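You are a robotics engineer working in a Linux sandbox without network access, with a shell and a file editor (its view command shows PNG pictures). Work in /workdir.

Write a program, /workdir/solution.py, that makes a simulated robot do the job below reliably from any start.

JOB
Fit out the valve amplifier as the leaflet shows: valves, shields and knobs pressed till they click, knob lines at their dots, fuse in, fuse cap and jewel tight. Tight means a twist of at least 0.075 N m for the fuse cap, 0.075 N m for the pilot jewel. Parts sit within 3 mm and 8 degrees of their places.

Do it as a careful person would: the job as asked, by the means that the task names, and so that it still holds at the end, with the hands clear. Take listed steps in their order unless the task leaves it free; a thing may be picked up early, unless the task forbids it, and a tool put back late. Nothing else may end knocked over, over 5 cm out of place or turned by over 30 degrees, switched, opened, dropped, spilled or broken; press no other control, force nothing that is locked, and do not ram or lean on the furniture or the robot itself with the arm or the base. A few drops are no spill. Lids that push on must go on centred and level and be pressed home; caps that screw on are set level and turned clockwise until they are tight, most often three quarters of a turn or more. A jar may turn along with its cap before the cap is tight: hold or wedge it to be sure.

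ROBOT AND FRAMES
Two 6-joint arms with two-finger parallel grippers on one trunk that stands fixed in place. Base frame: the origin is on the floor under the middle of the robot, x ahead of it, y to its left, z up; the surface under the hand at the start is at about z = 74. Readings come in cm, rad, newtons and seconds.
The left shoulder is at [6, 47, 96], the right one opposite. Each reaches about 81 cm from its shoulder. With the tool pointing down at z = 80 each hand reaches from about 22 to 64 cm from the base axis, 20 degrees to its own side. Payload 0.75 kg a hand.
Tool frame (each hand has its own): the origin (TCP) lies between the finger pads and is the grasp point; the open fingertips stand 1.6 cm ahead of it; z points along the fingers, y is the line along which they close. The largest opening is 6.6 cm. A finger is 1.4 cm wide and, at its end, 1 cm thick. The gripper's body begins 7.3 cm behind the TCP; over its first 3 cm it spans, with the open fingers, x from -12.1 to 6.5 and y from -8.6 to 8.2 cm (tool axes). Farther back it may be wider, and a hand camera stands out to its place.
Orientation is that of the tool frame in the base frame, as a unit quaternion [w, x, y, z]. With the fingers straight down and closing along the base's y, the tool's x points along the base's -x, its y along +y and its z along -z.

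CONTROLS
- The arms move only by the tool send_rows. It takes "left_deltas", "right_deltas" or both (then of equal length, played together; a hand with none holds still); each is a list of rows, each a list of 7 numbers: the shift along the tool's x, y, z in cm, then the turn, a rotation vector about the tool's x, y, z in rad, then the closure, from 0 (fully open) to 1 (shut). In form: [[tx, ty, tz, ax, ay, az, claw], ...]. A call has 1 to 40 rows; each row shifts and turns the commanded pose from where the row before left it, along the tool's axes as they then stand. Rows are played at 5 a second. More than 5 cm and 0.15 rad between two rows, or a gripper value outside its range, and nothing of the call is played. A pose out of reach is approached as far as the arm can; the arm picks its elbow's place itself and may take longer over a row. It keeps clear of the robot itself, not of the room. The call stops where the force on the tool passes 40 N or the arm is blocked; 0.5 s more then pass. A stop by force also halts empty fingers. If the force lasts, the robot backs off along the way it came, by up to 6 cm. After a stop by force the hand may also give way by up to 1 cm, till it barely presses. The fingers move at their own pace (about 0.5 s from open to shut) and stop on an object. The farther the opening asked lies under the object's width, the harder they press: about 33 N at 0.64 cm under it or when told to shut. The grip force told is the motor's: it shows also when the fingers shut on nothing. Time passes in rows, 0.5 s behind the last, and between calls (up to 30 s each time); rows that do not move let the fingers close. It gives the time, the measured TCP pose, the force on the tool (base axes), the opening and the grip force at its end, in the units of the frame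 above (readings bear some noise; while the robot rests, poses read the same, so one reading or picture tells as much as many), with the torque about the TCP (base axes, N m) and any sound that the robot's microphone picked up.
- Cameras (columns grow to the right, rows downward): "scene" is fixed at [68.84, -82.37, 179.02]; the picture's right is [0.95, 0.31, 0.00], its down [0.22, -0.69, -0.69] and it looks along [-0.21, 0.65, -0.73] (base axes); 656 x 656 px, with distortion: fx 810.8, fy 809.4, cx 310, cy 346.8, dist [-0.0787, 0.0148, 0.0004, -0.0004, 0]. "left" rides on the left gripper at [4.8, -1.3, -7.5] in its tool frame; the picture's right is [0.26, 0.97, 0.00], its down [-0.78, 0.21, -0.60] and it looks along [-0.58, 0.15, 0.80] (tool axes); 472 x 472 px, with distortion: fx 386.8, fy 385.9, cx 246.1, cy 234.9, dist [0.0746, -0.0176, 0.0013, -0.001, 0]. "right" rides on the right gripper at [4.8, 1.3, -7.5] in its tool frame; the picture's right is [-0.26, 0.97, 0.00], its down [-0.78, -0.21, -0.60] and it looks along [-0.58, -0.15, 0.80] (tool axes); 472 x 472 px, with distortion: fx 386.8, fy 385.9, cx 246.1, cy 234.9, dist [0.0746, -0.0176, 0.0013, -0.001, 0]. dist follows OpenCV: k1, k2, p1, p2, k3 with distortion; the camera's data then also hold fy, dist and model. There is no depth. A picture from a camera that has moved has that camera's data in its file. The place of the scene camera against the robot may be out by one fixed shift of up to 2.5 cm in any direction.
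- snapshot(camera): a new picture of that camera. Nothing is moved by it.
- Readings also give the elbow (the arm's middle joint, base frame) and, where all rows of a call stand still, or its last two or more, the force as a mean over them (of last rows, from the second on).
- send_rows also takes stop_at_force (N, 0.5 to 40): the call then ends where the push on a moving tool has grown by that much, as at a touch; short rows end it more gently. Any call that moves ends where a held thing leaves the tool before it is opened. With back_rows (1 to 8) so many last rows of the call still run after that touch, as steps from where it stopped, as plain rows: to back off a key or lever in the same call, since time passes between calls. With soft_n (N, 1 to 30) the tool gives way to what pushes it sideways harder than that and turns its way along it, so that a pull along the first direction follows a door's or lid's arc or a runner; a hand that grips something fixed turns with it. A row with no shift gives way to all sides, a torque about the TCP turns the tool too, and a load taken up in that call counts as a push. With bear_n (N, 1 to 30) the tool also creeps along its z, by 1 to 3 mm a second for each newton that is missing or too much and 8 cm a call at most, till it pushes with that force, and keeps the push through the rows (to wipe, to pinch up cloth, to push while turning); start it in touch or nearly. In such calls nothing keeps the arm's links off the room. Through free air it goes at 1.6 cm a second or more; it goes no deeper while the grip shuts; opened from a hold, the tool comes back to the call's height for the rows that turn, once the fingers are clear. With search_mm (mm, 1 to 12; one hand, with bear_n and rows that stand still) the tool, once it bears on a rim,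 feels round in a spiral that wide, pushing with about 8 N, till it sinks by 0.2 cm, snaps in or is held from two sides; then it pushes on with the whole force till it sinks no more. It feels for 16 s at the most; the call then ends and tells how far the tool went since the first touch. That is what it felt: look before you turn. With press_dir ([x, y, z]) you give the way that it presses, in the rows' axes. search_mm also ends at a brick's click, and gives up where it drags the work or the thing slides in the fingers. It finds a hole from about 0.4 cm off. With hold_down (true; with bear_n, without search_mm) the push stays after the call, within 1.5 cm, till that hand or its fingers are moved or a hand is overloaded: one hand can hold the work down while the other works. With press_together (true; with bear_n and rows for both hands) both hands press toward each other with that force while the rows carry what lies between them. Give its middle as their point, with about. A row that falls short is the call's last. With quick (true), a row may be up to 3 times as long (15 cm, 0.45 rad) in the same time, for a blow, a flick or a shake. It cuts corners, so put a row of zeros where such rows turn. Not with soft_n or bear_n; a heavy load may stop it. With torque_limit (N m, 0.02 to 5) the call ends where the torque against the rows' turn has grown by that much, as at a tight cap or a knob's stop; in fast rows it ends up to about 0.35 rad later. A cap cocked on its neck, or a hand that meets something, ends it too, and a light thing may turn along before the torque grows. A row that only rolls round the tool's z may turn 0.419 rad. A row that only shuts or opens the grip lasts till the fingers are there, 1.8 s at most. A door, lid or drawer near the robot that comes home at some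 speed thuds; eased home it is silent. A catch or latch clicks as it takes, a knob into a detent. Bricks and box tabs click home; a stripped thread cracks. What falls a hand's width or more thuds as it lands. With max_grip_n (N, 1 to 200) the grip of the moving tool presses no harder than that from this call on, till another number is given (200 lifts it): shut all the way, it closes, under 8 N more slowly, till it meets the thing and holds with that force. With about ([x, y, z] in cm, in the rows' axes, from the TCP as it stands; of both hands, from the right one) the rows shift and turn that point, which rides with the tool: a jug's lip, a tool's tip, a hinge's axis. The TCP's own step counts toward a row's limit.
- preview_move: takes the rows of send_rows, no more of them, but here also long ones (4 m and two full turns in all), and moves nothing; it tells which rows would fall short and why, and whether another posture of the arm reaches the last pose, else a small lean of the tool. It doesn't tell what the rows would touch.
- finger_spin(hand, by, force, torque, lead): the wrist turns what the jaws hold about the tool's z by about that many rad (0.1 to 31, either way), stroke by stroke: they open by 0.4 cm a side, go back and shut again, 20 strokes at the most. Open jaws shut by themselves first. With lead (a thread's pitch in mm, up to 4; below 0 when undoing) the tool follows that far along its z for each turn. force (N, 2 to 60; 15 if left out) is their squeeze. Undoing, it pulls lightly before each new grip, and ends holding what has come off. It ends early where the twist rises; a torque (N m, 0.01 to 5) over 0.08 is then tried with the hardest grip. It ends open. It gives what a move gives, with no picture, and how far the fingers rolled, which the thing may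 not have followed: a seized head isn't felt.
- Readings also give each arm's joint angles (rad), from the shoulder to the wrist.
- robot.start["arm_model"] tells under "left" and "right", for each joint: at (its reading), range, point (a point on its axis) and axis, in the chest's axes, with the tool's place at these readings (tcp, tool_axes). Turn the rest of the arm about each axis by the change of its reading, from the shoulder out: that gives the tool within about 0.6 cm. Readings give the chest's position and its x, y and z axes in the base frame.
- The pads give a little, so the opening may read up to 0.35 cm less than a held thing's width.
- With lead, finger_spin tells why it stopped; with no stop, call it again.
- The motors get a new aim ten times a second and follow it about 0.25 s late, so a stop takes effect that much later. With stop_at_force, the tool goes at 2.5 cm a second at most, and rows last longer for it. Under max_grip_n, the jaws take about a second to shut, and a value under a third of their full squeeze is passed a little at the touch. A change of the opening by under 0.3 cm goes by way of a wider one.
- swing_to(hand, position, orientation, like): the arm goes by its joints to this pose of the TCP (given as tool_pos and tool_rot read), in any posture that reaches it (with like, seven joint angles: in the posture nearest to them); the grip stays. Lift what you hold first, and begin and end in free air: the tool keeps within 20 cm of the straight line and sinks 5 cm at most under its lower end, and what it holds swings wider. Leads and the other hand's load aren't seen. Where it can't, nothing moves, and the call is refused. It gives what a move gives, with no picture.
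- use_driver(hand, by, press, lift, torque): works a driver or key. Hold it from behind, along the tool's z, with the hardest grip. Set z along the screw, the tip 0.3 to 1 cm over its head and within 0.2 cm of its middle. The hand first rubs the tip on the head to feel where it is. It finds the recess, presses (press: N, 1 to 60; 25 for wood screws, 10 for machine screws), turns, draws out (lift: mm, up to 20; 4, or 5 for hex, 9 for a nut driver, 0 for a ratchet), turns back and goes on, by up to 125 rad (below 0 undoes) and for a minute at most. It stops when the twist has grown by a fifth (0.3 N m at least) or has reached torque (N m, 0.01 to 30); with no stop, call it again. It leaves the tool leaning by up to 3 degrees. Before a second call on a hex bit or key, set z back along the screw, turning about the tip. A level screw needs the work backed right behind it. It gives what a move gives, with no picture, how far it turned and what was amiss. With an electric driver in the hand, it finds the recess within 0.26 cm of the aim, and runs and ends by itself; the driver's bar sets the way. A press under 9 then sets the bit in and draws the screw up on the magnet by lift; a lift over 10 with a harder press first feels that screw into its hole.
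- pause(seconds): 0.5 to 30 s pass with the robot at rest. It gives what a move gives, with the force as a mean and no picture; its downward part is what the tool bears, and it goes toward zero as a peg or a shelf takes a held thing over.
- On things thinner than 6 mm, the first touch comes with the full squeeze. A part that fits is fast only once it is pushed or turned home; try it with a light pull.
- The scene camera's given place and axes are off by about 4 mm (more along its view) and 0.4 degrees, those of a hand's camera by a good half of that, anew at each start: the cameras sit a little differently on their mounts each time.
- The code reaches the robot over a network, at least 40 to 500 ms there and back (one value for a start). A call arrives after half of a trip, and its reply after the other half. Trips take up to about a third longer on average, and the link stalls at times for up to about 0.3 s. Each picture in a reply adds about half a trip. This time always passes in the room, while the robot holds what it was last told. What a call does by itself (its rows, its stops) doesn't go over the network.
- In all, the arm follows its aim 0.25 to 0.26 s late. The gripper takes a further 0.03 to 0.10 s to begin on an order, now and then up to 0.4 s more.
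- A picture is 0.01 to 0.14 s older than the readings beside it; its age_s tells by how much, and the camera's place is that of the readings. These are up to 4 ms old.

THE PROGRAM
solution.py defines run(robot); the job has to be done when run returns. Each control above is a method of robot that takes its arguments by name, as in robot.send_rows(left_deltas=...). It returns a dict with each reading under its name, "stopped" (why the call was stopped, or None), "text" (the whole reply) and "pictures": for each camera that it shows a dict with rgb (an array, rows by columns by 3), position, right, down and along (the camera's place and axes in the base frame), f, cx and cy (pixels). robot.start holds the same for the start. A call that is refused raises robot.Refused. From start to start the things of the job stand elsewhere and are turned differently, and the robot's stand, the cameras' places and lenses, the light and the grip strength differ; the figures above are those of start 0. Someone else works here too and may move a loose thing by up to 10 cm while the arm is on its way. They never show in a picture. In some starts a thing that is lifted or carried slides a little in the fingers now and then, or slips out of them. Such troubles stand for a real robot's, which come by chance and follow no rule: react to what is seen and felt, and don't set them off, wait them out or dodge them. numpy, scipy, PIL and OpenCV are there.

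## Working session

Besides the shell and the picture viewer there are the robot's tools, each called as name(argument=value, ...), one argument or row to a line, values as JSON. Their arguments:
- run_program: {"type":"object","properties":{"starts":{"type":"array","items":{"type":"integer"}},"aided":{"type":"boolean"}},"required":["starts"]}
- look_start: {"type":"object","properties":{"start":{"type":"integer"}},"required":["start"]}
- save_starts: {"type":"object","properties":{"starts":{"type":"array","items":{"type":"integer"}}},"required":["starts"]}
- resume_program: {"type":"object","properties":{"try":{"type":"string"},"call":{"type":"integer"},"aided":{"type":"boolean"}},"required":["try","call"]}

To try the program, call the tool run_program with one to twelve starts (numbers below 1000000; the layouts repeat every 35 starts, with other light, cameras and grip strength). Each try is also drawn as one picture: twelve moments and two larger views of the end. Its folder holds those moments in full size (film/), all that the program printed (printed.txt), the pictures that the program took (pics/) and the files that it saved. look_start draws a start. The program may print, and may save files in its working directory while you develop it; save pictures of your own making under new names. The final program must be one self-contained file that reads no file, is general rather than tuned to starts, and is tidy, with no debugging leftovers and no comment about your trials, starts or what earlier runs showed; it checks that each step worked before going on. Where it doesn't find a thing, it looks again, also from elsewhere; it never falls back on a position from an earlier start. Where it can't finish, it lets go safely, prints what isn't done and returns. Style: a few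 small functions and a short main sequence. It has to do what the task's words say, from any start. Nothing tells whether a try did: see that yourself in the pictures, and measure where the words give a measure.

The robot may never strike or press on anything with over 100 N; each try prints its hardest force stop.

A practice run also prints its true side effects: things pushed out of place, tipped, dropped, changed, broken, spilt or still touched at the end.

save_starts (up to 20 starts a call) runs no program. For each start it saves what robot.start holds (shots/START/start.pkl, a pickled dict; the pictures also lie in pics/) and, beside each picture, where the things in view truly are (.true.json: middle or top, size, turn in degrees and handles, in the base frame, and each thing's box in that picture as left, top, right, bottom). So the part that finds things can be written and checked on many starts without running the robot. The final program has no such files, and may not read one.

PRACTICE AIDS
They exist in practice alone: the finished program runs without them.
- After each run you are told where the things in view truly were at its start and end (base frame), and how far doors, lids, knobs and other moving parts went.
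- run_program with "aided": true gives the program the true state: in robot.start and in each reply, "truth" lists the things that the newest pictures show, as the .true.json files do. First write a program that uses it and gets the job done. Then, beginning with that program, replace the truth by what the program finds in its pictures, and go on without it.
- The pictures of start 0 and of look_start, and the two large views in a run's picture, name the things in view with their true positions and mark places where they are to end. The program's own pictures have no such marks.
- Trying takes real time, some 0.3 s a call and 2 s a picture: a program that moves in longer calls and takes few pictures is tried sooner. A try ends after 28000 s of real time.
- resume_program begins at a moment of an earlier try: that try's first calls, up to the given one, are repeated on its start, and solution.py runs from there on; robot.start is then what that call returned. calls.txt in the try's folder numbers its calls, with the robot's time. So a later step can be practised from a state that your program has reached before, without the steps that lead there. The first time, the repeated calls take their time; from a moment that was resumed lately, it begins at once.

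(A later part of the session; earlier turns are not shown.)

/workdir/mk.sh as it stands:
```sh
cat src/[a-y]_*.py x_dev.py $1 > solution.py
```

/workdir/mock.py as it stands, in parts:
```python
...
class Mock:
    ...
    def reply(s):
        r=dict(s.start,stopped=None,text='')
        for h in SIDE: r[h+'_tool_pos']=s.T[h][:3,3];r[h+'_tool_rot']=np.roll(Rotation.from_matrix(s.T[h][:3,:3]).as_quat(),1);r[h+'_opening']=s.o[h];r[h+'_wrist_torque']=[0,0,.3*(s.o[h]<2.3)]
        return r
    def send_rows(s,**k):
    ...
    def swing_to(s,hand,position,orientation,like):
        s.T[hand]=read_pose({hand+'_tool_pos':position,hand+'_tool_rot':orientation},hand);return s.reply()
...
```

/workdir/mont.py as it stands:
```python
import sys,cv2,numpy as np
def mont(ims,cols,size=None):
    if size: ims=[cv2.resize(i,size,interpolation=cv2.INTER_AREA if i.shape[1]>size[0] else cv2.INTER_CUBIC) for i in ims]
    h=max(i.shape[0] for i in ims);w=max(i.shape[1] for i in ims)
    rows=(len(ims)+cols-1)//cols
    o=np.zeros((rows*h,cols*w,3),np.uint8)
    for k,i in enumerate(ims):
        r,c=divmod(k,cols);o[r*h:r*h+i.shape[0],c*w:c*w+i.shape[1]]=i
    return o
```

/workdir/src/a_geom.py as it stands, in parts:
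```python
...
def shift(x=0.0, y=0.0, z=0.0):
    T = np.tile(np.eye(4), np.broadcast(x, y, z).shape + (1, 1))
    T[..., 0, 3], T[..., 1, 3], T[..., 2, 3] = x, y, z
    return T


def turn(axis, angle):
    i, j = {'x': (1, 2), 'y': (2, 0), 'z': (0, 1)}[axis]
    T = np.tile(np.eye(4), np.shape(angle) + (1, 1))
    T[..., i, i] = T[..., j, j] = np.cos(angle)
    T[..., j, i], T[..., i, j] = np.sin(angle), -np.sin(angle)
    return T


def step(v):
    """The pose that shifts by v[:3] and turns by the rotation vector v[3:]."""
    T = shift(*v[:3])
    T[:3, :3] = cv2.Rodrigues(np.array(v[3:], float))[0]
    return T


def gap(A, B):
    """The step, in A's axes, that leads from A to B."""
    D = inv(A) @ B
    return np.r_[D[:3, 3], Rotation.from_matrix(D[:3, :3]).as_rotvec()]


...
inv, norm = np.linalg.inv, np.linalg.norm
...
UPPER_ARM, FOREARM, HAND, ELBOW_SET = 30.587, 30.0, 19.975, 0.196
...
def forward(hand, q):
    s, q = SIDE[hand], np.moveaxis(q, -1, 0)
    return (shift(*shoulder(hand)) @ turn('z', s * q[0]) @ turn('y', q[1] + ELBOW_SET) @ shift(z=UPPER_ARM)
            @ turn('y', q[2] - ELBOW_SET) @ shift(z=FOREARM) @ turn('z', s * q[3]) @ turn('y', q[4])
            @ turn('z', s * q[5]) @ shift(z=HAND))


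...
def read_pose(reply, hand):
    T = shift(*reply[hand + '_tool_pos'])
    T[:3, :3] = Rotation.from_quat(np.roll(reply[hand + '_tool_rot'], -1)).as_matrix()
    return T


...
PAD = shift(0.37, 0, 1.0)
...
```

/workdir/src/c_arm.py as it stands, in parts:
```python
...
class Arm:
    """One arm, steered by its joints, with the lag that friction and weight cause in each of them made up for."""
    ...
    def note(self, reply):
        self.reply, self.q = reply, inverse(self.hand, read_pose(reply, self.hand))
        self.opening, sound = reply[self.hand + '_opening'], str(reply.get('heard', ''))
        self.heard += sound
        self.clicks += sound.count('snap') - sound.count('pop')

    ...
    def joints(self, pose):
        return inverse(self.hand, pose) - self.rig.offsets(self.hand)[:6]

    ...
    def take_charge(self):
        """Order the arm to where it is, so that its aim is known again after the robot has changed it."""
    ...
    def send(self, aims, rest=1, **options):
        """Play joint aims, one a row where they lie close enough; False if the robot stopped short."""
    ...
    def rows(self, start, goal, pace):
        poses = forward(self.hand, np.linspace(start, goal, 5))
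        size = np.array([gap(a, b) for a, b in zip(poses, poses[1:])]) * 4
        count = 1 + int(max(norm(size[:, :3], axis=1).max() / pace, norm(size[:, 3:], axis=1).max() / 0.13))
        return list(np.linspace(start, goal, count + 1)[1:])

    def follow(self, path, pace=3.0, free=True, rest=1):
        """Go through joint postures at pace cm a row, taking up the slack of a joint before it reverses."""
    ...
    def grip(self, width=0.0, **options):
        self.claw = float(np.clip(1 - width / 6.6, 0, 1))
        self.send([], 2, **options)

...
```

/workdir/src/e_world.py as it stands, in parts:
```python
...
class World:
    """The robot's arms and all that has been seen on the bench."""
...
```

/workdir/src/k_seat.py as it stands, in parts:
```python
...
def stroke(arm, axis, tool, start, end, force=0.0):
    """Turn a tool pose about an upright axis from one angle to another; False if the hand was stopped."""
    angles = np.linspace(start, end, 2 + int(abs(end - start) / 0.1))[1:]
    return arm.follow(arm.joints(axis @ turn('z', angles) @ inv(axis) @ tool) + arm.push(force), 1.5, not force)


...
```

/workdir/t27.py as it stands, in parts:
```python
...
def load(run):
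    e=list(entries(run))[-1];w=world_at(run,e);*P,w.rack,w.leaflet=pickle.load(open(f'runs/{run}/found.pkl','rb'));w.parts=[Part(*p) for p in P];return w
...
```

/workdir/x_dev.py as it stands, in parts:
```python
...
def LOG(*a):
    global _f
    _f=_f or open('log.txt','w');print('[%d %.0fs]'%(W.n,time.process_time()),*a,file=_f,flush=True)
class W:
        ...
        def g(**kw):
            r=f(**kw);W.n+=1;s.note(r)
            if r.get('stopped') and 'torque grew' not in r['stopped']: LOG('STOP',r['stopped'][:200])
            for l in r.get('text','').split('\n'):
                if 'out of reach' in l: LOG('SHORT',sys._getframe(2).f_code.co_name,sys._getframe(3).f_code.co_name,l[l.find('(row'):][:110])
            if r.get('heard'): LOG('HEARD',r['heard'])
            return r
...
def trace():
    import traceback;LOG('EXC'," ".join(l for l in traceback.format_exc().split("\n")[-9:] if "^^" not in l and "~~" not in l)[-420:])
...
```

```bash
cd /workdir; python lg.py 048 'cap@|jewel@' | grep -o "^## .*\|take.*" | cut -c1-1500; grep -B8 -m1 "did not get" runs/048_start1/log.txt | cut -c1-200; cat sv.py; cat ld.py
```

```text
## 048_start1 715 calls 97 s
## 048_start14 735 calls 102 s
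## 048_start28 1749 calls 145 s
take right 22 y90 2 [0 0 0] | twists 0.1 59:10/0/0 59:0/1/1 59:3/1/0 59:7/1/0 59:3/1/0 59:7/1/-1 59:-5/1/0 59:2/1/-1 59:2/1/0 59:0/1/0 59:3/1/-1 59:5/1/0 59:6/1/0 59:-11/1/0 59:5/1/0 59:8/1/0 59:10/1/0 29:20/1/-1 28:25/3/-3
take right 0 y90 4 [-1 0 0] | STOP12r force | charge right [-3 -42 6 -1 -1 4] | twists 0.7 60:6/1/0 59:0/1/-1 59:10/2/1 59:3/1/0 60:16/0/0 59:3/1/0 59:1/1/-1 59:4/2/1 59:8/1/1 59:-1/0/0 60:8/4/-3 58:23/3/-3 59:0/3/-3 59:8/3/-2 59:3/3/-2 59:8/2/2 59:11/4/-4 29:11/1/-1 29:5/6/6 28:32/4/-3 29:3X/4/0 27:31/2/2 | chassis [-0.1 -1 0.3]
## 048_start5 1367 calls 128 s
take right 22 y90 2 [1 0 0] | twists 0.1 59:16/1/-1 59:-1/2/-1 59:11/1/-1 59:3/1/-1 59:12/1/-1 59:8/1/-1 59:14/0/0 59:6/1/0 59:13/1/0 59:12/1/0 59:8/1/-1 59:9/1/0 59:8/1/-1 59:5/0/-1 59:1/0/0 59:8/1/0 59:21/1/-1 28:27/1/0 | TROUBLE the cap does not come tight | take right 22 y90 2 [0 0 0] | twists 0.0 58:13/1/-2 58:24/1/-1 59:40/1/-1 59:21/0/-1 58:40/1/-1 58:15/1/-1 28:28/0/-0
take right 0 y90 4 [0 -1 0] | twists 24.8 59:-2/0/0 59:1/1/0 60:1/1/0 59:-3/1/-1 59:9/1/0 59:7/1/-1 60:2/1/-1 58:20/3/-4 60:3/1/-1 58:26/4/-4 59:0/1/-1 59:9/3/1 59:2/1/1 59:11/3/-2 59:2/4/-2 59:6/2/-2 60:8/8/8 29:20/1/-1 29:10/1/0 30:-5X/5/6 | TROUBLE the fingers missed the jewel | chassis [-0.3 -2.3 1 ] | take right 0 y90 5 [0 -1 0] | TROUBLE the hand did not get to its place | take right 0 y90 5 [1 -1 0] | TROUBLE the hand did not get to its place | take right 0 y90 4 [1 -1 0] | TROUBLE the hand did not get to its place | take right 0 y90 5 [0 0 0] | STOP11r held thing | charge right [-4 -41 12 -2 -9 -1] | twists 0.0 28:20/2/2 28:-1X/11/7 28:13/1/1 28:16/1/1 28:16/1/1 29:11/1/0 28:17/1/-2 28:8/1/1 28:17/1/0 29:15/1/-1 29:19/1/-1
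[276 56s] ===== 4 preamp
[276 57s] route 2.9 r8/3.9
[278 58s] pic 62 right [ 42. -13.  97.] [ 0.7  0.7  1.1  0.1  1.3 -0.4] 0 []
[280 58s] pic 63 right [38.  2. 97.] [ 0.9  0.9  0.8 -0.   1.4  1.4] 5 [0.3 0.2 0.  0.  0.2 0. ]
[280 58s] rack 6 1.48 1.24 0.15 -0.15 0.02
[280 58s] locate 0.41 0.2 e2,-0,1 t0/0
[283 58s] pic 64 right [42. -7. 91.] [0.8 0.9 0.9 0.  1.3 0.1] 0 []
[283 58s] sight 0.27 lead 0.00 [-0.  1.  0.] e1,1,1 t0/0
[289 58s] TROUBLE the hand did not get to its place
from ld import *
run=sys.argv[1];a,b=map(int,sys.argv[2:4])
S=pickle.load(open(glob.glob(f'runs/{run}*/sv.pkl')[0],'rb'))
for e in S:
    if not a<=e['n']<=b: continue
    g=e['goal'] if e['goal'] is not None else e['q'];am=e['aims'][-1] if len(e['aims']) else e['a0']
    f=lambda v:' '.join('%4.0f'%x for x in v*1e3)
    print(e['n'],e['by'][1][:6].ljust(6),e['by'][2][:6].ljust(6),'want',f((g-e['q0'])[[0,1,2,4]].clip(-.999,.999)),'| err',f((e['q']-g)[[0,1,2,4]]),'| lag',f(am-e['q']),'| mm',f((forward(e['h'],e['q'])-forward(e['h'],g))[:3,3]/100),'F',np.round(e['F']).astype(int))
import glob,pickle,sys,time,os
for f in sorted(glob.glob('/workdir/src/[a-y]_*.py')): exec(compile(open(f).read(),f,'exec'))
np.set_printoptions(linewidth=200,suppress=True,precision=2)
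from mont import mont
Arm.take_charge=lambda s:setattr(s,'aim',s.q)
def LOG(*a): print(*a,end=" ")
def save(im,n='z'): cv2.imwrite(f'/workdir/v/{n}.png',np.clip(im,0,255).astype(np.uint8)[...,::-1] if im.ndim==3 else np.clip(im,0,255).astype(np.uint8))
KIND={'rectifier valve':'rectifier','power valve':'power','preamp valve':'preamp','valve shield':'shield','glass fuse':'fuse','fuse cap':'cap','pilot jewel':'jewel','pointer knob':'knob'}
def entries(run):
    for fn in sorted(glob.glob(f'/workdir/runs/{run}/pics*.pk')):
        with open(fn,'rb') as f:
            while 1:
                try: yield pickle.load(f)
                except Exception: break
def mkview(e):
    v=View({**e['pic'],'rgb':cv2.imdecode(e['pic']['rgb'],1)},e['pose']);v.e=e;v.hand,v.q,v.eye,v.opening,v.labels=e['h'],e['q'],e['eye'],e['opening'],e['labels'];return v
class Stub:
    def __init__(s,run): s.start=pickle.load(open(f'/workdir/runs/{run}/start.pkl','rb'))
def world_at(run,e):
    w=World(Stub(run));w.rig.x=e['x'].copy();w.rack,w.leaflet=e['rack'],e['leaflet'];w.table=e.get('table',w.rack)
    for k,p,s in e['parts']: w.parts.append(Part(k,p));w.parts[-1].seat=s
    return w
def draw(v,shapes,k=1,solids=None):
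    im=cv2.resize(v.rgb,None,fx=k,fy=k,interpolation=cv2.INTER_CUBIC)
    for s,p,*c in shapes:
        P=s.edges(p,v.pose[:3,3])[0];ok=v.shows(P) if solids is None else in_sight(v,P,solids)
        for u,o in zip((v.pixels(P)+.5)*k-.5,ok):
            if abs(u).max()<3000: cv2.circle(im,(int(u[0]*16),int(u[1]*16)),12,(c[0] if c else (0,255,0)) if o else (0,90,255),-1,cv2.LINE_AA,4)
    return im
def crop(v,c,half,out=280,shapes=(),img=None):
    uv=v.pixels(np.array([c]))[0];r=half*v.lens[0,0]/norm(v.pose[:3,3]-c);k=out/2/r
    im=cv2.warpAffine(np.float32(v.rgb if img is None else img),np.array([[k,0,out/2-k*uv[0]],[0,k,out/2-k*uv[1]]]),(out,out),flags=cv2.INTER_CUBIC)
    im=np.clip(im*(240/max(30,np.percentile(im,99.5))),0,255).astype(np.uint8)
    if im.ndim==2: im=np.dstack([im]*3)
    for s,p,*col in shapes:
        P=s.edges(p,v.pose[:3,3])[0]
        for u,o in zip((v.pixels(P)-uv)*k+out/2,v.shows(P)):
            if abs(u).max()<3000: cv2.circle(im,(int(u[0]*16),int(u[1]*16)),14,(col[0] if col else (0,255,0)) if o else (0,90,255),-1,cv2.LINE_AA,4)
    return im
def label(im,t): im=np.ascontiguousarray(im);cv2.putText(im,str(t),(4,16),0,.5,(255,255,0),1,cv2.LINE_AA);return im
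```

```bash
cd /workdir; export OMP_NUM_THREADS=1; python sv.py 048_start1 281 290; echo; grep -n "take right 0\|did not get" runs/048_start5/log.txt | cut -c1-80 | head; python sv.py 048_start5 1022 1045
```

```text
281 peck   insert want   -0    3    3   -3 | err   -0   -2   -0   -6 | lag   -2    4   -8    4    2   -5 | mm    1    0    2 F [10  2  9]
282 peck   insert want    0    3    1    4 | err    1   -6    7  -15 | lag   -3   15  -10  -16   17   -7 | mm    2    0    2 F [-1  2 10]
283 peck   insert want   -1    6   -6   14 | err    4   -6    3   -7 | lag   -6   23   -1  -24   15   -7 | mm    1    1    2 F [-2  3 12]
284 peck   insert want   -4    6   -3    7 | err    3   -6    3   -9 | lag   -2   -5  -14    3   -2   -3 | mm    1    1    3 F [-13  -2   0]
285 line   peck   want    0   -5  -10   14 | err   -0    0    1   -2 | lag   -1  -48  -21    0    2   -0 | mm    0    0   -0 F [ 7  3 -6]
286 settle reach  want    1    1   -5    5 | err    0    0    0    0 | lag   -2   -8  -14    6    7   -3 | mm    0    0    0 F [5 2 2]
287 settle reach  want   -1    1    0   12 | err    0    0    0    0 | lag   -1   -7  -14    6    3   -6 | mm    0    0    0 F [-7 -2  1]
288 settle reach  want    0    1   -3    1 | err    0    0    0    0 | lag   -2   -7  -11    7   -8   -3 | mm    0    0    0 F [-19  -6   0]
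289 settle reach  want   -0    1   -2   -1 | err    0    0    0    0 | lag   -2   -6  -10    5   -6   -3 | mm    0    0    0 F [-7 -2  2]
290 lower  peck   want    0   -1    8   -9 | err    0    0    0    0 | lag   -2   -2  -18    5   10   -0 | mm    0    0    0 F [-1  0  2]

433:[906 105s] take right 0 y90 4 [ 0. -1. -0.]
439:[1055 106s] take right 0 y90 5 [ 0. -1.  0.]
440:[1061 106s] TROUBLE the hand did not get to its place
444:[1069 107s] take right 0 y90 5 [ 1. -1. -0.]
445:[1075 107s] TROUBLE the hand did not get to its place
449:[1083 107s] take right 0 y90 4 [ 1. -1.  0.]
450:[1089 107s] TROUBLE the hand did not get to its place
454:[1097 108s] take right 0 y90 5 [ 0. -0. -0.]
1022 seize  twist  want    0   -1    1   -1 | err    0    0    0    0 | lag   -2  -32   46   -4  -33    3 | mm    0    0    0 F [-19 -17   0]
1023 stroke twist  want   -4  -45  100  -84 | err    1   11  -35   25 | lag   -6  -69   51   -4  -40   14 | mm    2    2    4 F [16 15 -2]
1024 twist  tighte want   -3    1   -3   -3 | err    0    0    0    0 | lag   -3  -70   55   -2  -37    4 | mm    0    0    0 F [ 4  4 -4]
1025 stroke twist  want    5  -19   35  -22 | err    0   18  -45   24 | lag   -0  -76   62   -2  -39   -3 | mm    3    3    3 F [ 8  7 -4]
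1026 settle twist  want    0   15  -17   40 | err    0    0    0    0 | lag   -2  -29   44   -1  -34    2 | mm    0    0    0 F [-20 -18   1]
1027 settle twist  want    0   12  -43   24 | err    0    0    0    0 | lag   -2  -44   70   -1  -52    1 | mm    0    0    0 F [-20 -18   0]
1028 settle twist  want   -0   24  -31   36 | err    0    0    0    0 | lag   -2  -35   58   -0  -39    0 | mm    0    0    0 F [-4 -3  3]
1029 seize  twist  want    1   -0    0   -0 | err    0    0    0    0 | lag   -3  -35   58   -0  -38   -0 | mm    0    0    0 F [-10  -9   3]
1030 stroke twist  want   -4  -63  140 -125 | err   -0   13  -41   22 | lag   -5  -70   58   -2  -37   12 | mm    3    3    5 F [13 12 -5]
1031 twist  tighte want   -1   -1    2   -2 | err    0    0    0    0 | lag   -4  -69   56   -3  -36    5 | mm    0    0    0 F [14 11 -2]
1032 stroke twist  want    4  -18   36  -20 | err   -1   18  -46   31 | lag    0  -76   63   -2  -46   -4 | mm    3    1    3 F [ 1  1 -4]
1033 settle twist  want    3   24  -37   40 | err    0    0    0    0 | lag   -3  -37   63    2  -38   -1 | mm    0    0    0 F [7 6 3]
1034 settle twist  want   -0   18  -25   28 | err    0    0    0    0 | lag   -3  -35   52   -4  -32    0 | mm    0    0    0 F [-20 -18   0]
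1035 settle twist  want    1   -3  -48   26 | err    0    0    0    0 | lag   -3  -56   74    1  -48   -1 | mm    0    0    0 F [-3 -2  1]
1036 line   settle want   -2  -57  155 -125 | err   -1   24  -51   27 | lag   -4  -82   68   -0  -41    1 | mm    4    3    1 F [22 19 -4]
1037 seize  twist  want    3   -4    7   -5 | err    0    0    0    0 | lag   -7  -78   61   -2  -36    0 | mm    0    0    0 F [20 20  0]
1038 stroke twist  want   -6  -14   48  -21 | err   -2   11  -56    5 | lag   -3  -74   77    0  -20    0 | mm   11    6   11 F [ 10   7 -13]
1039 twist  tighte want    1   -6   22    6 | err    0    0    0    0 | lag   -3  -69   55   -1  -26   -0 | mm    0    0    0 F [19 16 -3]
1040 stroke twist  want    5  -12   31  -12 | err   -1   10  -39   28 | lag    1  -74   60   -4  -43    3 | mm    2    2    6 F [ 3  4 -4]
1041 line   settle want    1  -10   39  -28 | err   -0   10  -51   31 | lag   -0  -74   72   -7  -45    7 | mm    4    4    9 F [19 17  0]
1042 line   settle want    0  -10   51  -31 | err    0   11  -45   26 | lag   -0  -74   67   -3  -41   10 | mm    4    3    7 F [21 18 -1]
1043 line   settle want   -0  -11   45  -26 | err    1    8  -43   26 | lag   -1  -72   65   -2  -41    4 | mm    3    4    8 F [19 15 -1]
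1044 line   settle want   -1   -8   43  -26 | err    1    9  -34   17 | lag   -2  -73   57   -7  -31    4 | mm    3    3    5 F [20 18 -3]
1045 seize  twist  want    4   -2    3  -10 | err    0    0    0    0 | lag   -5  -70   54   -7  -21    5 | mm    0    0    0 F [10  9 -2]
```

```bash
cd /workdir; export OMP_NUM_THREADS=1; sed -i "s#runs/{run}\*/sv.pkl#runs/{run}/sv.pkl#" sv.py; python sv.py 048_start1 281 290; echo; python sv.py 048_start5 905 975 | cut -c1-135
```

```text
281 go     travel want -119   18   26  -92 | err   -0   -0    9   -1 | lag   -6  -10    3    3   -8   -9 | mm   -1   -1   -3 F [-10 -11   1]
282 go     travel want    0   30   56  -93 | err   -1    6  -16   14 | lag   -5  -17   24   -1  -23  -10 | mm    1    0    1 F [-2 -1  3]
284 line   reach  want    1   78   -1  -81 | err   -1    9  -27    9 | lag   -4  -23   24    5  -20   -8 | mm    4    2    3 F [ 1 -1  2]
285 line   settle want    1   -5   26  -12 | err   -0    1  -10    0 | lag   -1  -63   22    5  -14   -4 | mm    2    2    3 F [18 18 -4]
286 settle reach  want    1   -1   11    4 | err    0    0    0    0 | lag   -2  -17    7    4   -4   -3 | mm    0    0    0 F [-2 -1  1]
287 settle reach  want    0   -2    5   -6 | err    0    0    0    0 | lag   -3  -22    2    2  -12   -7 | mm    0    0    0 F [-5 -5  1]
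288 settle reach  want    0    2  -17    4 | err    0    0    0    0 | lag   -3  -30   21    4  -21   -7 | mm    0    0    0 F [2 1 1]
289 line   close_ want   -1  -84   22   70 | err    1   -4   11   -2 | lag   -4  -57    5    4   -4   -8 | mm   -2   -1   -1 F [ 6  7 -6]
290 fit_ou run    want   -1  -19    9    0 | err    0    0    0    0 | lag   -4   -5  -12    5    9    2 | mm    0    0    0 F [ 1 -1 -1]

905 go     travel want   -0    7   25  -31 | err   -3    3    4   -2 | lag   -3    1   -6   -2  -10   -1 | mm    1   -2   -3 F [-14 -12
907 line   reach  want    1   38   62 -104 | err   -1    2  -10    8 | lag   -2    2    6    2  -18   -2 | mm    1   -0    2 F [5 4 4]
908 settle reach  want    0   -1   26  -23 | err    0    0    0    0 | lag   -2    9  -23    1    4   -1 | mm    0    0    0 F [2 2 2]
909 settle reach  want   -1   -3    0   -5 | err    0    0    0    0 | lag   -2  -38  -19   -7   -9   -1 | mm    0    0    0 F [ 6  6 -
910 stroke twist  want    5    2   -8   13 | err   -0   -9   16   -6 | lag   -0  -31  -15   -4   -7   -5 | mm   -1   -2    1 F [-2 -2 -
911 settle twist  want    0   -1    4  -13 | err    0    0    0    0 | lag   -1    2  -17   -3   -6    0 | mm    0    0    0 F [-7 -6  
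912 seize  twist  want    1    0   -1    1 | err    0    0    0    0 | lag   -2    2  -15   -1   -7   -1 | mm    0    0    0 F [-17 -16
913 stroke twist  want   -7   17  -16   19 | err    0  -10    4   -8 | lag   -5  -30   -3   -5   -5   11 | mm    1    2    5 F [19 18 -
914 twist  tighte want   -4    1   -2    4 | err    0    0    0    0 | lag   -2  -30   -1   -4   -9   11 | mm    0    0    0 F [15 14 -
915 stroke twist  want   10    3   -5    3 | err   -1   -1    9   -6 | lag    0  -39   -9   -4   -7   -2 | mm   -0   -1   -2 F [ 1  0 -
916 settle twist  want   -0   -3   -1   -7 | err    0    0    0    0 | lag   -0  -39   -8   -4   -8   -1 | mm    0    0    0 F [16 14 -
917 seize  twist  want    1    1   -2    1 | err    0    0    0    0 | lag   -1  -40   -6   -4   -9   -1 | mm    0    0    0 F [20 18  
918 stroke twist  want   -6   10   -4   12 | err    2   -7   -2   -6 | lag   -7  -33    3   -4   -7    6 | mm    2    2    5 F [19 18  
919 twist  tighte want   -4    1   -1    2 | err    0    0    0    0 | lag   -3  -34    4   -6   -9    6 | mm    0    0    0 F [14 13 -
920 stroke twist  want    9   -1    0    4 | err    1    4   -0   -0 | lag   -1  -44    1    0  -13   -0 | mm    0   -1   -2 F [ 8  8 -
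921 settle twist  want   -1   -4   -1    2 | err    0    0    0    0 | lag   -1  -43   -1    1   -8    1 | mm    0    0    0 F [11 10 -
922 seize  twist  want    1   -0    0    0 | err    0    0    0    0 | lag   -2  -43   -1    1   -8   -0 | mm    0    0    0 F [20 18 -
923 stroke twist  want   -7    7    4   -1 | err    2   -8    1   -2 | lag   -7  -32    0   -2  -11    3 | mm    0    2    5 F [1 3 1]
924 twist  tighte want   -4    2   -3   -0 | err    0    0    0    0 | lag   -3  -34    3   -4  -10    3 | mm    0    0    0 F [18 16 -
925 stroke twist  want    9   -1   -0    2 | err   -1    5   -6    0 | lag    0  -45    7   -4  -13   -6 | mm    1   -0   -1 F [ 6  5 -
926 settle twist  want    1   -2    2    5 | err    0    0    0    0 | lag   -1  -35    0    0   -8   -1 | mm    0    0    0 F [ 5  4 -
927 seize  twist  want   -1   -0    0   -0 | err    0    0    0    0 | lag   -0  -35    0   -2   -8    0 | mm    0    0    0 F [12 10 -
928 stroke twist  want   -6    4    6   -5 | err    2   -8    1   -4 | lag   -7  -32   -0   -4  -10    3 | mm    0    2    4 F [0 1 0]
929 twist  tighte want   -3    2    2   -6 | err    0    0    0    0 | lag   -4  -34   -3   -2   -4    3 | mm    0    0    0 F [19 17 -
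930 stroke twist  want    8   -1   -6    9 | err   -1    6   -7   -0 | lag    0  -46    7   -4  -13   -7 | mm    1   -0   -1 F [ 4  4 -
931 settle twist  want    1   -3   -0    9 | err    0    0    0    0 | lag   -1  -35    3    3  -11   -1 | mm    0    0    0 F [ 2  2 -
932 seize  twist  want   -0    2   -5    5 | err    0    0    0    0 | lag   -1  -37    9    0  -16   -0 | mm    0    0    0 F [-1 -2  
933 stroke twist  want   -6    1   15  -13 | err    1   -6   -4    2 | lag   -6  -33    4   -4  -15    2 | mm    0    2    5 F [ 8  7 -
934 twist  tighte want   -1   -4    9   -8 | err    0    0    0    0 | lag   -5  -29   -5   -1   -7    3 | mm    0    0    0 F [ 8  7 -
935 stroke twist  want    6    4   -8    6 | err   -1    4   -3   -2 | lag    1  -44    4   -6  -11   -7 | mm    1   -0   -1 F [16 12 -
936 settle twist  want    1    1   -3    5 | err    0    0    0    0 | lag   -1  -37    4   -1   -8   -1 | mm    0    0    0 F [10  9 -
937 seize  twist  want   -1   -2    3    3 | err    0    0    0    0 | lag   -0  -35    1   -2  -11   -0 | mm    0    0    0 F [-13 -12
938 stroke twist  want   -6    4    6   -5 | err    3   -3   -7    2 | lag   -8  -37    8   -5  -15    7 | mm    1    2    4 F [17 16  
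939 twist  tighte want   -4    2   -3   -1 | err    0    0    0    0 | lag   -3  -39   11   -5  -14    7 | mm    0    0    0 F [16 16 -
940 stroke twist  want    8   -6    8   -2 | err    0    7  -12    3 | lag   -1  -47   12   -3  -16   -3 | mm    1    1   -1 F [ 5  4 -
941 settle twist  want    0   -1    2    5 | err    0    0    0    0 | lag   -2  -38    4   -1   -6    3 | mm    0    0    0 F [ 9  8 -
942 seize  twist  want   -0   -1    2    2 | err    0    0    0    0 | lag   -1  -37    3   -2   -7    3 | mm    0    0    0 F [-8 -8 -
943 stroke twist  want   -7    2   11   -9 | err    2    0  -14   10 | lag   -7  -40   14   -3  -24    6 | mm    0    2    4 F [ 1  4 -
944 twist  tighte want   -3    0   -1   -2 | err    0    0    0    0 | lag   -3  -41   15   -3  -21    6 | mm    0    0    0 F [ 4  3 -
945 stroke twist  want    8   -8   12   -8 | err   -0   11  -16    5 | lag   -0  -51   17   -2  -18   -6 | mm    2    1   -1 F [15 13 -
946 settle twist  want   -1    0    1    3 | err    0    0    0    0 | lag   -0  -41    9   -1   -2    1 | mm    0    0    0 F [18 16 -
947 settle twist  want    0   -0   -4   18 | err    0    0    0    0 | lag   -1  -44    8    2  -14   -1 | mm    0    0    0 F [ 3  2 -
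948 settle twist  want    0   -2   -3   -3 | err    0    0    0    0 | lag   -2  -34    7   -2  -17   -2 | mm    0    0    0 F [-2 -2 -
949 settle twist  want   -0   18  -19    9 | err    0    0    0    0 | lag   -2  -16   22   -7  -27   -1 | mm    0    0    0 F [-17 -15
950 seize  twist  want    0   -1    2   -3 | err    0    0    0    0 | lag   -2  -14   20   -5  -24   -1 | mm    0    0    0 F [8 8 7]
951 stroke twist  want   -6  -19   42  -28 | err    1    4  -11   -2 | lag   -6  -44   11   -6  -11   22 | mm    2    2    1 F [20 18 -
952 twist  tighte want    0   -1    1    2 | err    0    0    0    0 | lag   -6  -43   10    0  -13   -2 | mm    0    0    0 F [14 14 -
953 stroke twist  want    5  -10    7   -1 | err    1   11  -18    2 | lag   -2  -51   19   -2  -15    1 | mm    1    3   -1 F [10 10 -
954 settle twist  want   -0   -1   -0   17 | err    0    0    0    0 | lag   -2  -40   11   -5  -12    2 | mm    0    0    0 F [-1 -1 -
955 seize  twist  want    1    2   -5    7 | err    0    0    0    0 | lag   -3  -42   15    1  -19    0 | mm    0    0    0 F [-7 -8 -
956 stroke twist  want   -8   -5   26  -26 | err    2    2  -18   16 | lag   -7  -42   19   -2  -29    3 | mm   -0    2    4 F [-13 -10
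957 twist  tighte want   -3   -3    2   -7 | err    0    0    0    0 | lag   -5  -38   17   -3  -22    4 | mm    0    0    0 F [-10  -9
958 stroke twist  want    7   -6   14  -10 | err    1   17  -33   18 | lag   -1  -56   34   -2  -31   -8 | mm    2    2    0 F [-8 -7 -
959 settle twist  want    0   18  -15   23 | err    0    0    0    0 | lag   -2  -17   26   -2  -19    1 | mm    0    0    0 F [7 6 4]
960 settle twist  want   -0   -5   -0   11 | err    0    0    0    0 | lag   -2  -40   11   -2  -14    0 | mm    0    0    0 F [-11 -10
961 settle twist  want   -0    2  -28   12 | err    0    0    0    0 | lag   -2  -46   33   -3  -32   -1 | mm    0    0    0 F [-12 -11
962 settle twist  want   -1   16   -4   14 | err    0    0    0    0 | lag   -2  -10   15   -1  -15   -1 | mm    0    0    0 F [-14 -12
963 seize  twist  want   -0    6  -10    8 | err    0    0    0    0 | lag   -1  -16   25    0  -24   -1 | mm    0    0    0 F [-19 -17
964 stroke twist  want   -6  -47   94  -87 | err    0    8  -18    4 | lag   -5  -48   19   -2  -17   23 | mm    2    2    1 F [3 3 0]
965 twist  tighte want    0    1   -2   -1 | err    0    0    0    0 | lag   -5  -49   21   -1  -16    3 | mm    0    0    0 F [19 18 -
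966 stroke twist  want    6  -16   17   -2 | err    2   16  -27    7 | lag   -2  -56   27   -4  -20   -2 | mm    1    4   -1 F [ 6  5 -
967 settle twist  want   -1   -3   -5   19 | err    0    0    0    0 | lag   -4  -41   16   -4  -12   -1 | mm    0    0    0 F [15 14 -
968 settle twist  want    1   17   -8   18 | err    0    0    0    0 | lag   -4  -14   18   -0  -21   -1 | mm    0    0    0 F [-17 -15
969 settle twist  want   -1   -0  -16    2 | err    0    0    0    0 | lag   -3  -44   26   -4  -26    0 | mm    0    0    0 F [-2 -2 -
970 settle twist  want    0   -0   -5   15 | err    0    0    0    0 | lag   -3  -36   15   -4  -16   -2 | mm    0    0    0 F [-11  -9
971 seize  twist  want   -1    0   -1    1 | err    0    0    0    0 | lag   -3  -37   17   -4  -17   -3 | mm    0    0    0 F [-11  -9
972 stroke twist  want   -7  -23   65  -62 | err    1    6  -26   16 | lag   -6  -46   27   -2  -29    6 | mm    2    2    4 F [18 15  
973 twist  tighte want   -1    0   -0   -6 | err    0    0    0    0 | lag   -5  -46   27   -3  -23    2 | mm    0    0    0 F [10 10 -
974 stroke twist  want    6  -14   23  -10 | err    1   22  -37   14 | lag   -1  -62   38   -2  -27   -5 | mm    3    2   -2 F [ 4  3 -
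975 settle twist  want    0   -3  -18   32 | err    0    0    0    0 | lag   -2  -54   29    0  -21   -0 | mm    0    0    0 F [ 6  6 -
```

```bash
cd /workdir; export OMP_NUM_THREADS=1; cat > t70.py <<'E'
from ld import *
def lagm(q,way):
    reach=np.sin(q[1]+ELBOW_SET)-0.7
    return Arm.SAG+Arm.SAG_BY_REACH*reach+way*(Arm.SLACK+Arm.SLACK_BY_REACH*reach)
for run in sys.argv[1:]:
    S=pickle.load(open(f'runs/{run}/sv.pkl','rb'));R=[]
    for e in S:
        if e['h']!='right' or e['by'][0]!='follow' or not e['rest'] or not e['ok'] or e['by'][1] not in('go','line'): continue
        am=e['aims'][-1];d=e['q']-e['q0']
        if abs(d[[1,2]]).min()<.02: continue
        way=np.sign(e['aims'][-1]-e['aims'][-2])
        A,B=forward('right',am),forward('right',e['q']+lagm(e['q'],way));g=gap(B,A)
        R.append([e['n'],*(A-B)[:3,3]*10,*g[:3]*10,*g[3:]*1e3,*(am-e['q']-lagm(e['q'],way))*1e3])
    R=np.array(R);print(run,'n | base mm | tool mm | tool mrad | joints')
    for k in range(0,int(R[-1,0]),100):
        m=(R[:,0]>=k)&(R[:,0]<k+100)
        if m.sum(): print(k,m.sum(),np.median(R[m,1:],0).round(0).astype(int))
E
python t70.py 048_start5 048_start28 048_start1; grep -c SHORT runs/048*/log.txt; grep charge runs/048*/log.txt
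```

```text
048_start5 n | base mm | tool mm | tool mrad | joints
0 13 [  0   1   8   0   1  -5  -4  -9   1   0 -11  -4   2   0   3]
100 14 [  1   2   9  -7   1  -5  -1 -13   3   1 -13  -7   0   0   1]
200 16 [  0   2   8  -6   1  -4  -2 -16   1   1  -4 -10   4   1   3]
300 20 [  2   2   6  -6   0  -3  -1 -13   2   0  -1 -16   1   2   1]
400 17 [  3   1   5  -4  -2  -4  -2 -11   4  -3  -3  -9   3  -1   1]
500 11 [  3   0   6  -5  -1  -4   0 -14   5  -3  -6  -5   3  -1   1]
600 21 [  2   2   5  -5  -1  -3   2 -13   3  -1  -2  -9   0  -3   3]
700 3 [  4   2   5  -6   0  -2  -4 -16   0  -1   2 -15  -2  -2   1]
800 10 [  3   1   1  -3  -2   0   0  -9   1  -2   3 -11  -2  -6  -1]
900 2 [  4   0   0  -3  -2   0   0 -12  -1  -3   3  -7  -1  -8  -4]
1000 15 [ -2  -4   3   4  -2  -2   0 -14   4  -3 -40  63   0 -38   0]
1100 8 [  0   1   9  -3   1  -8  -7 -14  -1   1 -15   0   4  -1  -3]
1200 26 [  0   2   8  -2   2  -8  -7 -12   0   1 -14   0   5   0  -1]
1300 18 [  0   2   8   0   1  -8  -2 -10  -1   2 -13  -4   4   6   1]
048_start28 n | base mm | tool mm | tool mrad | joints
0 13 [  1   1   7   0   1  -5  -1  -8   0   0 -11  -7   2   3   2]
100 11 [  1   1   7  -3   0  -5   0  -9  -1   1 -11  -5   2   1   1]
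200 19 [  1   0   8  -7   0  -6  -1 -19   0  -2 -13   3   3  -7  -3]
300 20 [  2   0  10  -7   0  -7  -2 -17   0  -1 -18   6   1  -9  -1]
400 15 [  0   0   6  -2   0  -5   0 -13   0   0 -16   6   1  -6  -1]
500 12 [  0   1   9  -4   1  -7   2 -12  -1   1 -16   0  -2   0   5]
600 15 [  1   1   9  -4   0  -8   8 -14  -1   2 -16   3  -8  -5   5]
700 4 [  2   2   8  -7   0  -5  10 -19  -2   1 -11  -3 -10  -7  10]
1100 4 [  4   1   8  -7  -2  -5   6 -19   0  -3  -8  -8  -6  -4   3]
1200 11 [  2  -3   7   0  -2  -7   2 -11   1  -5 -18  10  -1  -5  -2]
1400 15 [  1   2   7   2  -1  -7   3   9   2   0 -10  -7   1   1   1]
1500 17 [  2   1   8  -3   1  -7  -9 -12  -1   0 -12  -4   0  -3  -1]
1600 17 [  2   0   8  -2  -1  -8   4 -14  -2  -1 -16   0  -1  -4  -4]
1700 8 [  3   1   9   8   1  -5  -3  16  -4  -1 -10  -7   0  -1  -4]
048_start1 n | base mm | tool mm | tool mrad | joints
0 14 [  0   0   6   1   0  -5  -3  -8   1  -2 -12   0   2   1  -1]
100 16 [  1   1   6  -3   0  -5  -5 -12  -1  -2 -10  -2   5  -1  -7]
200 27 [  2   0   7  -2  -2  -6  -3 -13  -1  -4 -14   2   4  -4  -6]
300 16 [  1   0   6  -2   0  -6  -4 -16   0  -3 -16  13   7 -10  -6]
400 20 [  1  -1   5  -3  -1  -5  -5 -13   2  -4 -14  12   7 -12  -6]
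500 13 [  0   0   5  -1   0  -5  -6 -14  -1  -1 -14   7   8  -7  -4]
600 20 [ -1   1   5   1   0  -4  -5  -6  -2  -1 -15   8   8  -6  -4]
700 7 [ -1   1   4   0   1  -4 -10   6  -5  -1 -12   8   8  -5  -8]
runs/048_start1/log.txt:0
runs/048_start14/log.txt:0
runs/048_start28/log.txt:0
runs/048_start5/log.txt:0
runs/048_start1/log.txt:[1 0s] charge left  [  0. -14.  -2.  -2.  -2.   0.]
runs/048_start1/log.txt:[2 0s] charge right  [ 1. -6. -5. -2. -2.  1.]
runs/048_start14/log.txt:[1 0s] charge left  [ -0. -11.  -4.  -2.   1.  -2.]
runs/048_start14/log.txt:[2 0s] charge right  [ 0. -6. -6. -0. -0.  0.]
runs/048_start28/log.txt:[1 0s] charge left  [  0. -11.  -3.  -0.  -0.   0.]
runs/048_start28/log.txt:[2 0s] charge right  [-0. -8. -5. -2.  1. -0.]
runs/048_start28/log.txt:[1424 116s] charge right  [ -3. -42.   6.  -1.  -1.   4.]
runs/048_start5/log.txt:[1 0s] charge left  [ 1. -9. -5. -3.  3.  1.]
runs/048_start5/log.txt:[2 0s] charge right  [  1. -13.  -1.  -3.  -1.   1.]
runs/048_start5/log.txt:[1113 108s] charge right  [ -4. -41.  12.  -2.  -9.  -1.]
```

```bash
cd /workdir; export OMP_NUM_THREADS=1; cat > t71.py <<'E'
from ld import *
def rows_of(e):
    aims=[e['a0'],*e['aims']];h=e['h'];st=type('S',(),dict(hand=h))()
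    P=forward(h,np.array(aims[:1]+[q for a,b in zip(aims,aims[1:]) for q in Arm.rows(st,a,b,4.2)]))
    return [gap(a,b) for a,b in zip(P,P[1:])]
def after(r): return step(np.r_[0,0,0,r[3:]])@shift(*r[:3])
H={'exact':step,'r2/3':lambda r:step(np.r_[r[:3].round(2),r[3:].round(3)]),'r3/4':lambda r:step(np.r_[r[:3].round(3),r[3:].round(4)])}
for t in (.01,.02,.05,.1):
    H['dropT%g'%t]=lambda r,t=t:step(np.r_[r[:3]*(norm(r[:3])>t),r[3:]])
    H['dropRow%g'%t]=lambda r,t=t:step(r*((norm(r[:3])>t)|(norm(r[3:])>t/10)))
    H['roll%g'%t]=lambda r,t=t:step(r*([0,0,0,0,0,1] if norm(r[:3])<t and abs(r[5])>.01 else 1))
for run,a,b in (('048_start5',3,900),('048_start5',905,1045),('048_start28',1250,1420),('048_start1',3,450)):
    S=[e for e in pickle.load(open(f'runs/{run}/sv.pkl','rb')) if e['h']=='right' and a<=e['n']<=b];R=[r for e in S for r in rows_of(e)]
    out=[]
    for k,f in H.items():
        T=forward('right',S[0]['a0'])
        for r in R: T=T@f(r)
        out.append('%s%s'%(k,((T-forward('right',S[-1]['aims'][-1] if len(S[-1]['aims']) else S[-1]['a0']))[:3,3]*10).round().astype(int)))
    print(run,a,b,len(R),*out)
E
python t71.py
```

```text
048_start5 3 900 3690 exact[0 0 0] r2/3[-3 10  4] r3/4[0 0 0] dropT0.01[ 0  1 -1] dropRow0.01[0 0 0] roll0.01[  5   5 -16] dropT0.02[ 2 -2  4] dropRow0.02[0 0 3] roll0.02[ 23  22 -36] dropT0.05[-8  1  4] dropRow0.05[-4 -2 27] roll0.05[-21  -9 -49] dropT0.1[  9 -21  65] dropRow0.1[-6 -7 99] roll0.1[-10 -30 -17]
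048_start5 905 1045 874 exact[0 0 0] r2/3[ 4  5 -3] r3/4[ 0 -1  0] dropT0.01[2 2 0] dropRow0.01[0 0 0] roll0.01[2 2 0] dropT0.02[5 4 1] dropRow0.02[1 0 0] roll0.02[4 4 0] dropT0.05[8 6 2] dropRow0.05[4 2 2] roll0.05[3 3 1] dropT0.1[12 11  3] dropRow0.1[10  7  7] roll0.1[ 1  3 -2]
048_start28 1250 1420 976 exact[0 0 0] r2/3[ 3  1 -1] r3/4[0 0 0] dropT0.01[2 1 0] dropRow0.01[0 0 0] roll0.01[2 1 0] dropT0.02[6 4 1] dropRow0.02[0 1 0] roll0.02[5 3 1] dropT0.05[14  2  4] dropRow0.05[6 2 2] roll0.05[ 9 -2  2] dropT0.1[38 20 28] dropRow0.1[16  8  8] roll0.1[21  9 23]
048_start1 3 450 1895 exact[0 0 0] r2/3[1 1 5] r3/4[0 0 0] dropT0.01[0 0 0] dropRow0.01[0 0 0] roll0.01[0 0 0] dropT0.02[-1 -1  1] dropRow0.02[-2 -1  0] roll0.02[0 0 0] dropT0.05[-4 -5  8] dropRow0.05[-6 -5  7] roll0.05[ 0 -1 -1] dropT0.1[-18  -7  44] dropRow0.1[ -8 -14  35] roll0.1[-16   2   3]
```

```bash
cd /workdir; cat > e22.py <<'E'
def run(robot):
    robot=W(robot);W.world=world=World(robot);arm=world.arms['right']
    try:
        T=shift(48.8,-9.9,95)@turn('z',.7)@turn('y',np.pi)
        arm.follow([arm.joints(T)]);arm.take_charge()
        def probe(tag):
            out=[]
            for s in (1,-1):
                r=robot.send_rows(right_deltas=[[s*3,s*1.,s*2.,0,0,0,arm.claw],[-s*1.5,-s*.5,-s*1.,0,0,0,arm.claw],[-s*1.,-s*.3,-s*.6,0,0,0,arm.claw],[-s*.5,-s*.2,-s*.4,0,0,0,arm.claw]]+[[0.]*6+[arm.claw]]*2);arm.note(r)
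                out.append(gap(T,read_pose(r,'right')))
            g=np.mean(out,0);LOG(tag,(g[:3]*10).round(1),(g[3:]*1e3).round())
        def rows(row,n):
            for k in range(0,n,40): arm.note(robot.send_rows(right_deltas=[row+[arm.claw]]*min(40,n-k)))
        probe('base');probe('base')
        rows([0,.014,0,0,0,0],80);rows([0,-1.12,0,0,0,0],1);probe('y .014 x80')
        rows([0,.004,0,0,0,0],80);rows([0,-.32,0,0,0,0],1);probe('y .004 x80')
        rows([0,.014,0,0,0,.005],40);rows([0,-.014,0,0,0,0],0);probe('y .014+roll .005 x40 (5.6mm 200)')
        arm.follow([arm.joints(T)]);arm.take_charge();probe('base')
        rows([0,0,0,0,0,.0004],80);rows([0,0,0,0,0,-.032],1);probe('roll .0004')
        ax=T@PAD@turn('y',np.pi)
        for k in range(8): stroke(arm,ax,T,0,.5);stroke(arm,ax,T,.5,-.5,3.);stroke(arm,ax,T,-.5,0)
        arm.send([arm.joints(T)]);probe('strokes')
        arm.aim=arm.joints(T);p=forward('right',arm.aim)
        arm.note(robot.swing_to(hand='right',position=p[:3,3].tolist(),orientation=np.roll(Rotation.from_matrix(p[:3,:3]).as_quat(),1).tolist()));probe('swing T')
        for k in range(8): stroke(arm,ax,T,0,.5);stroke(arm,ax,T,.5,-.5,3.);stroke(arm,ax,T,-.5,0)
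        arm.send([arm.joints(T)]);probe('strokes')
        for k in range(8): arm.grip(max_grip_n=200);arm.grip(3.5)
        probe('grips')
        for k in range(30): arm.send([],1)
        probe('rests')
        LOG(arm.reply['text'])
    except Exception: trace()
E
sh mk.sh e22.py
```

```text
(no output)
```

run_program(
  starts=[5],
  aided=true,
)

```text
start 5: the program ran to its end; ended at 312 s after 139 calls; force stops 0; side effects: none; picture: runs/049_start5/film.png
truly, at the start (base frame, cm): amplifier chassis middle [61.0, -13.7, 79.7], turned -47.0 degrees; glass fuse middle [43.1, 7.5, 76.0], turned -45.0 degrees; rectifier valve middle [65.6, 19.3, 75.6], turned -41.0 degrees; power valve middle [53.5, 27.7, 77.9], turned 51.0 degrees; power valve middle [53.3, 17.7, 78.4], turned -45.0 degrees; preamp valve middle [42.6, 14.8, 77.6], turned -45.0 degrees; valve shield middle [42.3, 23.9, 77.1], turned 122.0 degrees; preamp valve middle [46.5, 10.9, 77.6], turned -45.0 degrees; valve shield middle [49.9, 14.3, 78.7], turned -45.0 degrees; preamp valve middle [50.5, 6.9, 77.6], turned -45.0 degrees; valve shield middle [53.9, 10.3, 78.7], turned -45.0 degrees; pointer knob middle [32.4, 4.7, 76.4], turned -45.0 degrees; pointer knob middle [32.9, -4.2, 74.8], turned 168.0 degrees; pointer knob middle [38.9, -7.3, 74.8], turned 176.0 degrees; pointer knob middle [35.8, 8.1, 76.4], turned -45.0 degrees; pointer knob middle [39.7, 4.1, 76.4], turned -45.0 degrees
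truly, at the end (base frame, cm): amplifier chassis middle [61.0, -13.7, 79.7], turned -47.0 degrees; glass fuse middle [43.1, 7.5, 76.0], turned -45.0 degrees; rectifier valve middle [65.6, 19.3, 75.6], turned -41.0 degrees; power valve middle [53.5, 27.7, 77.9], turned 51.0 degrees; power valve middle [53.3, 17.7, 78.4], turned -45.0 degrees; preamp valve middle [42.6, 14.8, 77.6], turned -45.0 degrees; valve shield middle [42.3, 23.9, 77.1], turned 122.0 degrees; preamp valve middle [46.5, 10.9, 77.6], turned -45.0 degrees; valve shield middle [49.9, 14.3, 78.7], turned -45.0 degrees; preamp valve middle [50.5, 6.9, 77.6], turned -45.0 degrees; valve shield middle [53.9, 10.3, 78.7], turned -45.0 degrees; pointer knob middle [32.4, 4.7, 76.4], turned -45.0 degrees; pointer knob middle [32.9, -4.2, 74.8], turned 168.0 degrees; pointer knob middle [38.9, -7.3, 74.8], turned 176.0 degrees; pointer knob middle [35.8, 8.1, 76.4], turned -45.0 degrees; pointer knob middle [39.7, 4.1, 76.4], turned -45.0 degrees
```

```bash
cd /workdir; cat runs/049*/log.txt | cut -c1-300
```

```text
[1 0s] charge left  [ 1. -9. -5. -3.  3.  1.]
[2 0s] charge right  [  1. -13.  -1.  -3.  -1.   1.]
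[4 0s] charge right  [  0. -19.  -1.   1.  -2.  -1.]
[6 0s] SHORT run <module> (row 1: the arm is stretched; short by 2.7 cm and 0.0 rad)
[6 0s] base [-1.4 -2.4  2.4] [ 7. 12.  4.]
[8 0s] SHORT run <module> (row 1: the arm is stretched; short by 3.8 cm and 0.0 rad)
[8 0s] base [-6.5 -4.7 -2.4] [6. 7. 4.]
[13 0s] SHORT run <module> (row 1: the arm is stretched; short by 3.7 cm and 0.0 rad)
[13 0s] y .014 x80 [-5.5 -6.8 -3.3] [7. 9. 4.]
[18 0s] SHORT run <module> (row 1: the arm is stretched; short by 3.9 cm and 0.0 rad)
[18 0s] y .004 x80 [-5.7 -9.5 -2.5] [7. 9. 4.]
[21 0s] SHORT run <module> (row 1: the arm is stretched; short by 3.7 cm and 0.0 rad)
[21 0s] y .014+roll .005 x40 (5.6mm 200) [-5.8 -5.8 -2.4] [  6.   7. 205.]
[22 0s] SHORT send follow (row 1: the arm is stretched; short by 0.9 cm and 0.07 rad)
[23 0s] charge right  [  0. -27.  10.   2.  -8.  -2.]
[24 0s] charge right  [ -1. -15. -46.  -2.  23.  -1.]
[26 0s] SHORT run <module> (row 1: the arm is stretched; short by 3.7 cm and 0.0 rad)
[26 0s] base [-5.  -6.3 -6.2] [  9.   3. 218.]
[31 0s] SHORT run <module> (row 1: the arm is stretched; short by 3.6 cm and 0.0 rad)
[31 0s] roll .0004 [-4.9 -7.8 -7.8] [ 10.   2. 217.]
[58 1s] SHORT run <module> (row 1: the arm is stretched; short by 3.0 cm and 0.0 rad)
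[58 1s] strokes [-2.7 -1.7  5.5] [ 3. 20.  4.]
[61 1s] SHORT run <module> (row 1: the arm is stretched; short by 3.1 cm and 0.0 rad)
[61 1s] swing T [-1.6  0.8  7.1] [ 3. 20.  4.]
[62 1s] SHORT send follow (row 1: the arm is stretched; short by 0.7 cm and 0.0 rad)
[63 1s] charge right  [  0. -36.   8.   0.  -7.   1.]
[89 1s] SHORT run <module> (row 1: the arm is stretched; short by 3.1 cm and 0.0 rad)
[89 1s] strokes [-2.1  0.6  8. ] [ 2. 21.  6.]
[107 1s] SHORT run <module> (row 1: the arm is stretched; short by 3.5 cm and 0.0 rad)
[107 1s] grips [-5.   0.1  4.9] [-0. 18.  6.]
[139 1s] SHORT run <module> (row 1: the arm is stretched; short by 3.8 cm and 0.0 rad)
[139 1s] rests [-5.4  0.7  4. ] [ 0. 17.  6.]
[139 1s] time: 311.6
left_tool_pos: [32.64, 13.89, 102.04]
left_tool_rot: [-0.003, 0.0, 1.0, 0.006]
left_contact_force: [0.1, 0.4, -0.5]
left_wrist_torque: [0.0, 0.01, -0.01]
left_opening: 6.58
left_grip_force: 0.1
left_joint angles: [0.894, 0.237, 0.0, 1.391, -0.002, 1.527, 0.892]
left_elbow: [13.85, 37.0, 123.92]
right_tool_pos: [49.17, -9.5, 94.61]
right_tool_rot: [-0.008, -0.34, 0.94, -0.003]
right_contact_force: [-13.1, -11.3, -2.3]
right_wrist_torque: [0.17, -0.22, -0.03]
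right_opening: 3.51
right_grip_force: 0.0
right_joint angles: [0.716, 1.002, 0.0, 0.318, 0.0, 1.84, 0.019]
right_elbow: [27.54, -28.19, 107.05]
right hand out of reach, approached as far as the arm can: row 1 (row 1: the arm is stretched; short by 3.8 cm and 0.0 rad)
right joints allow a turn about the tool's z of: [2.967, -2.967]
chest position: [-0.01, -0.01, 96.0]
chest axes: [[1.0, 0.0, 0.0], [0.0, 1.0, 0.0], [0.0, 0.0, 1.0]]
```

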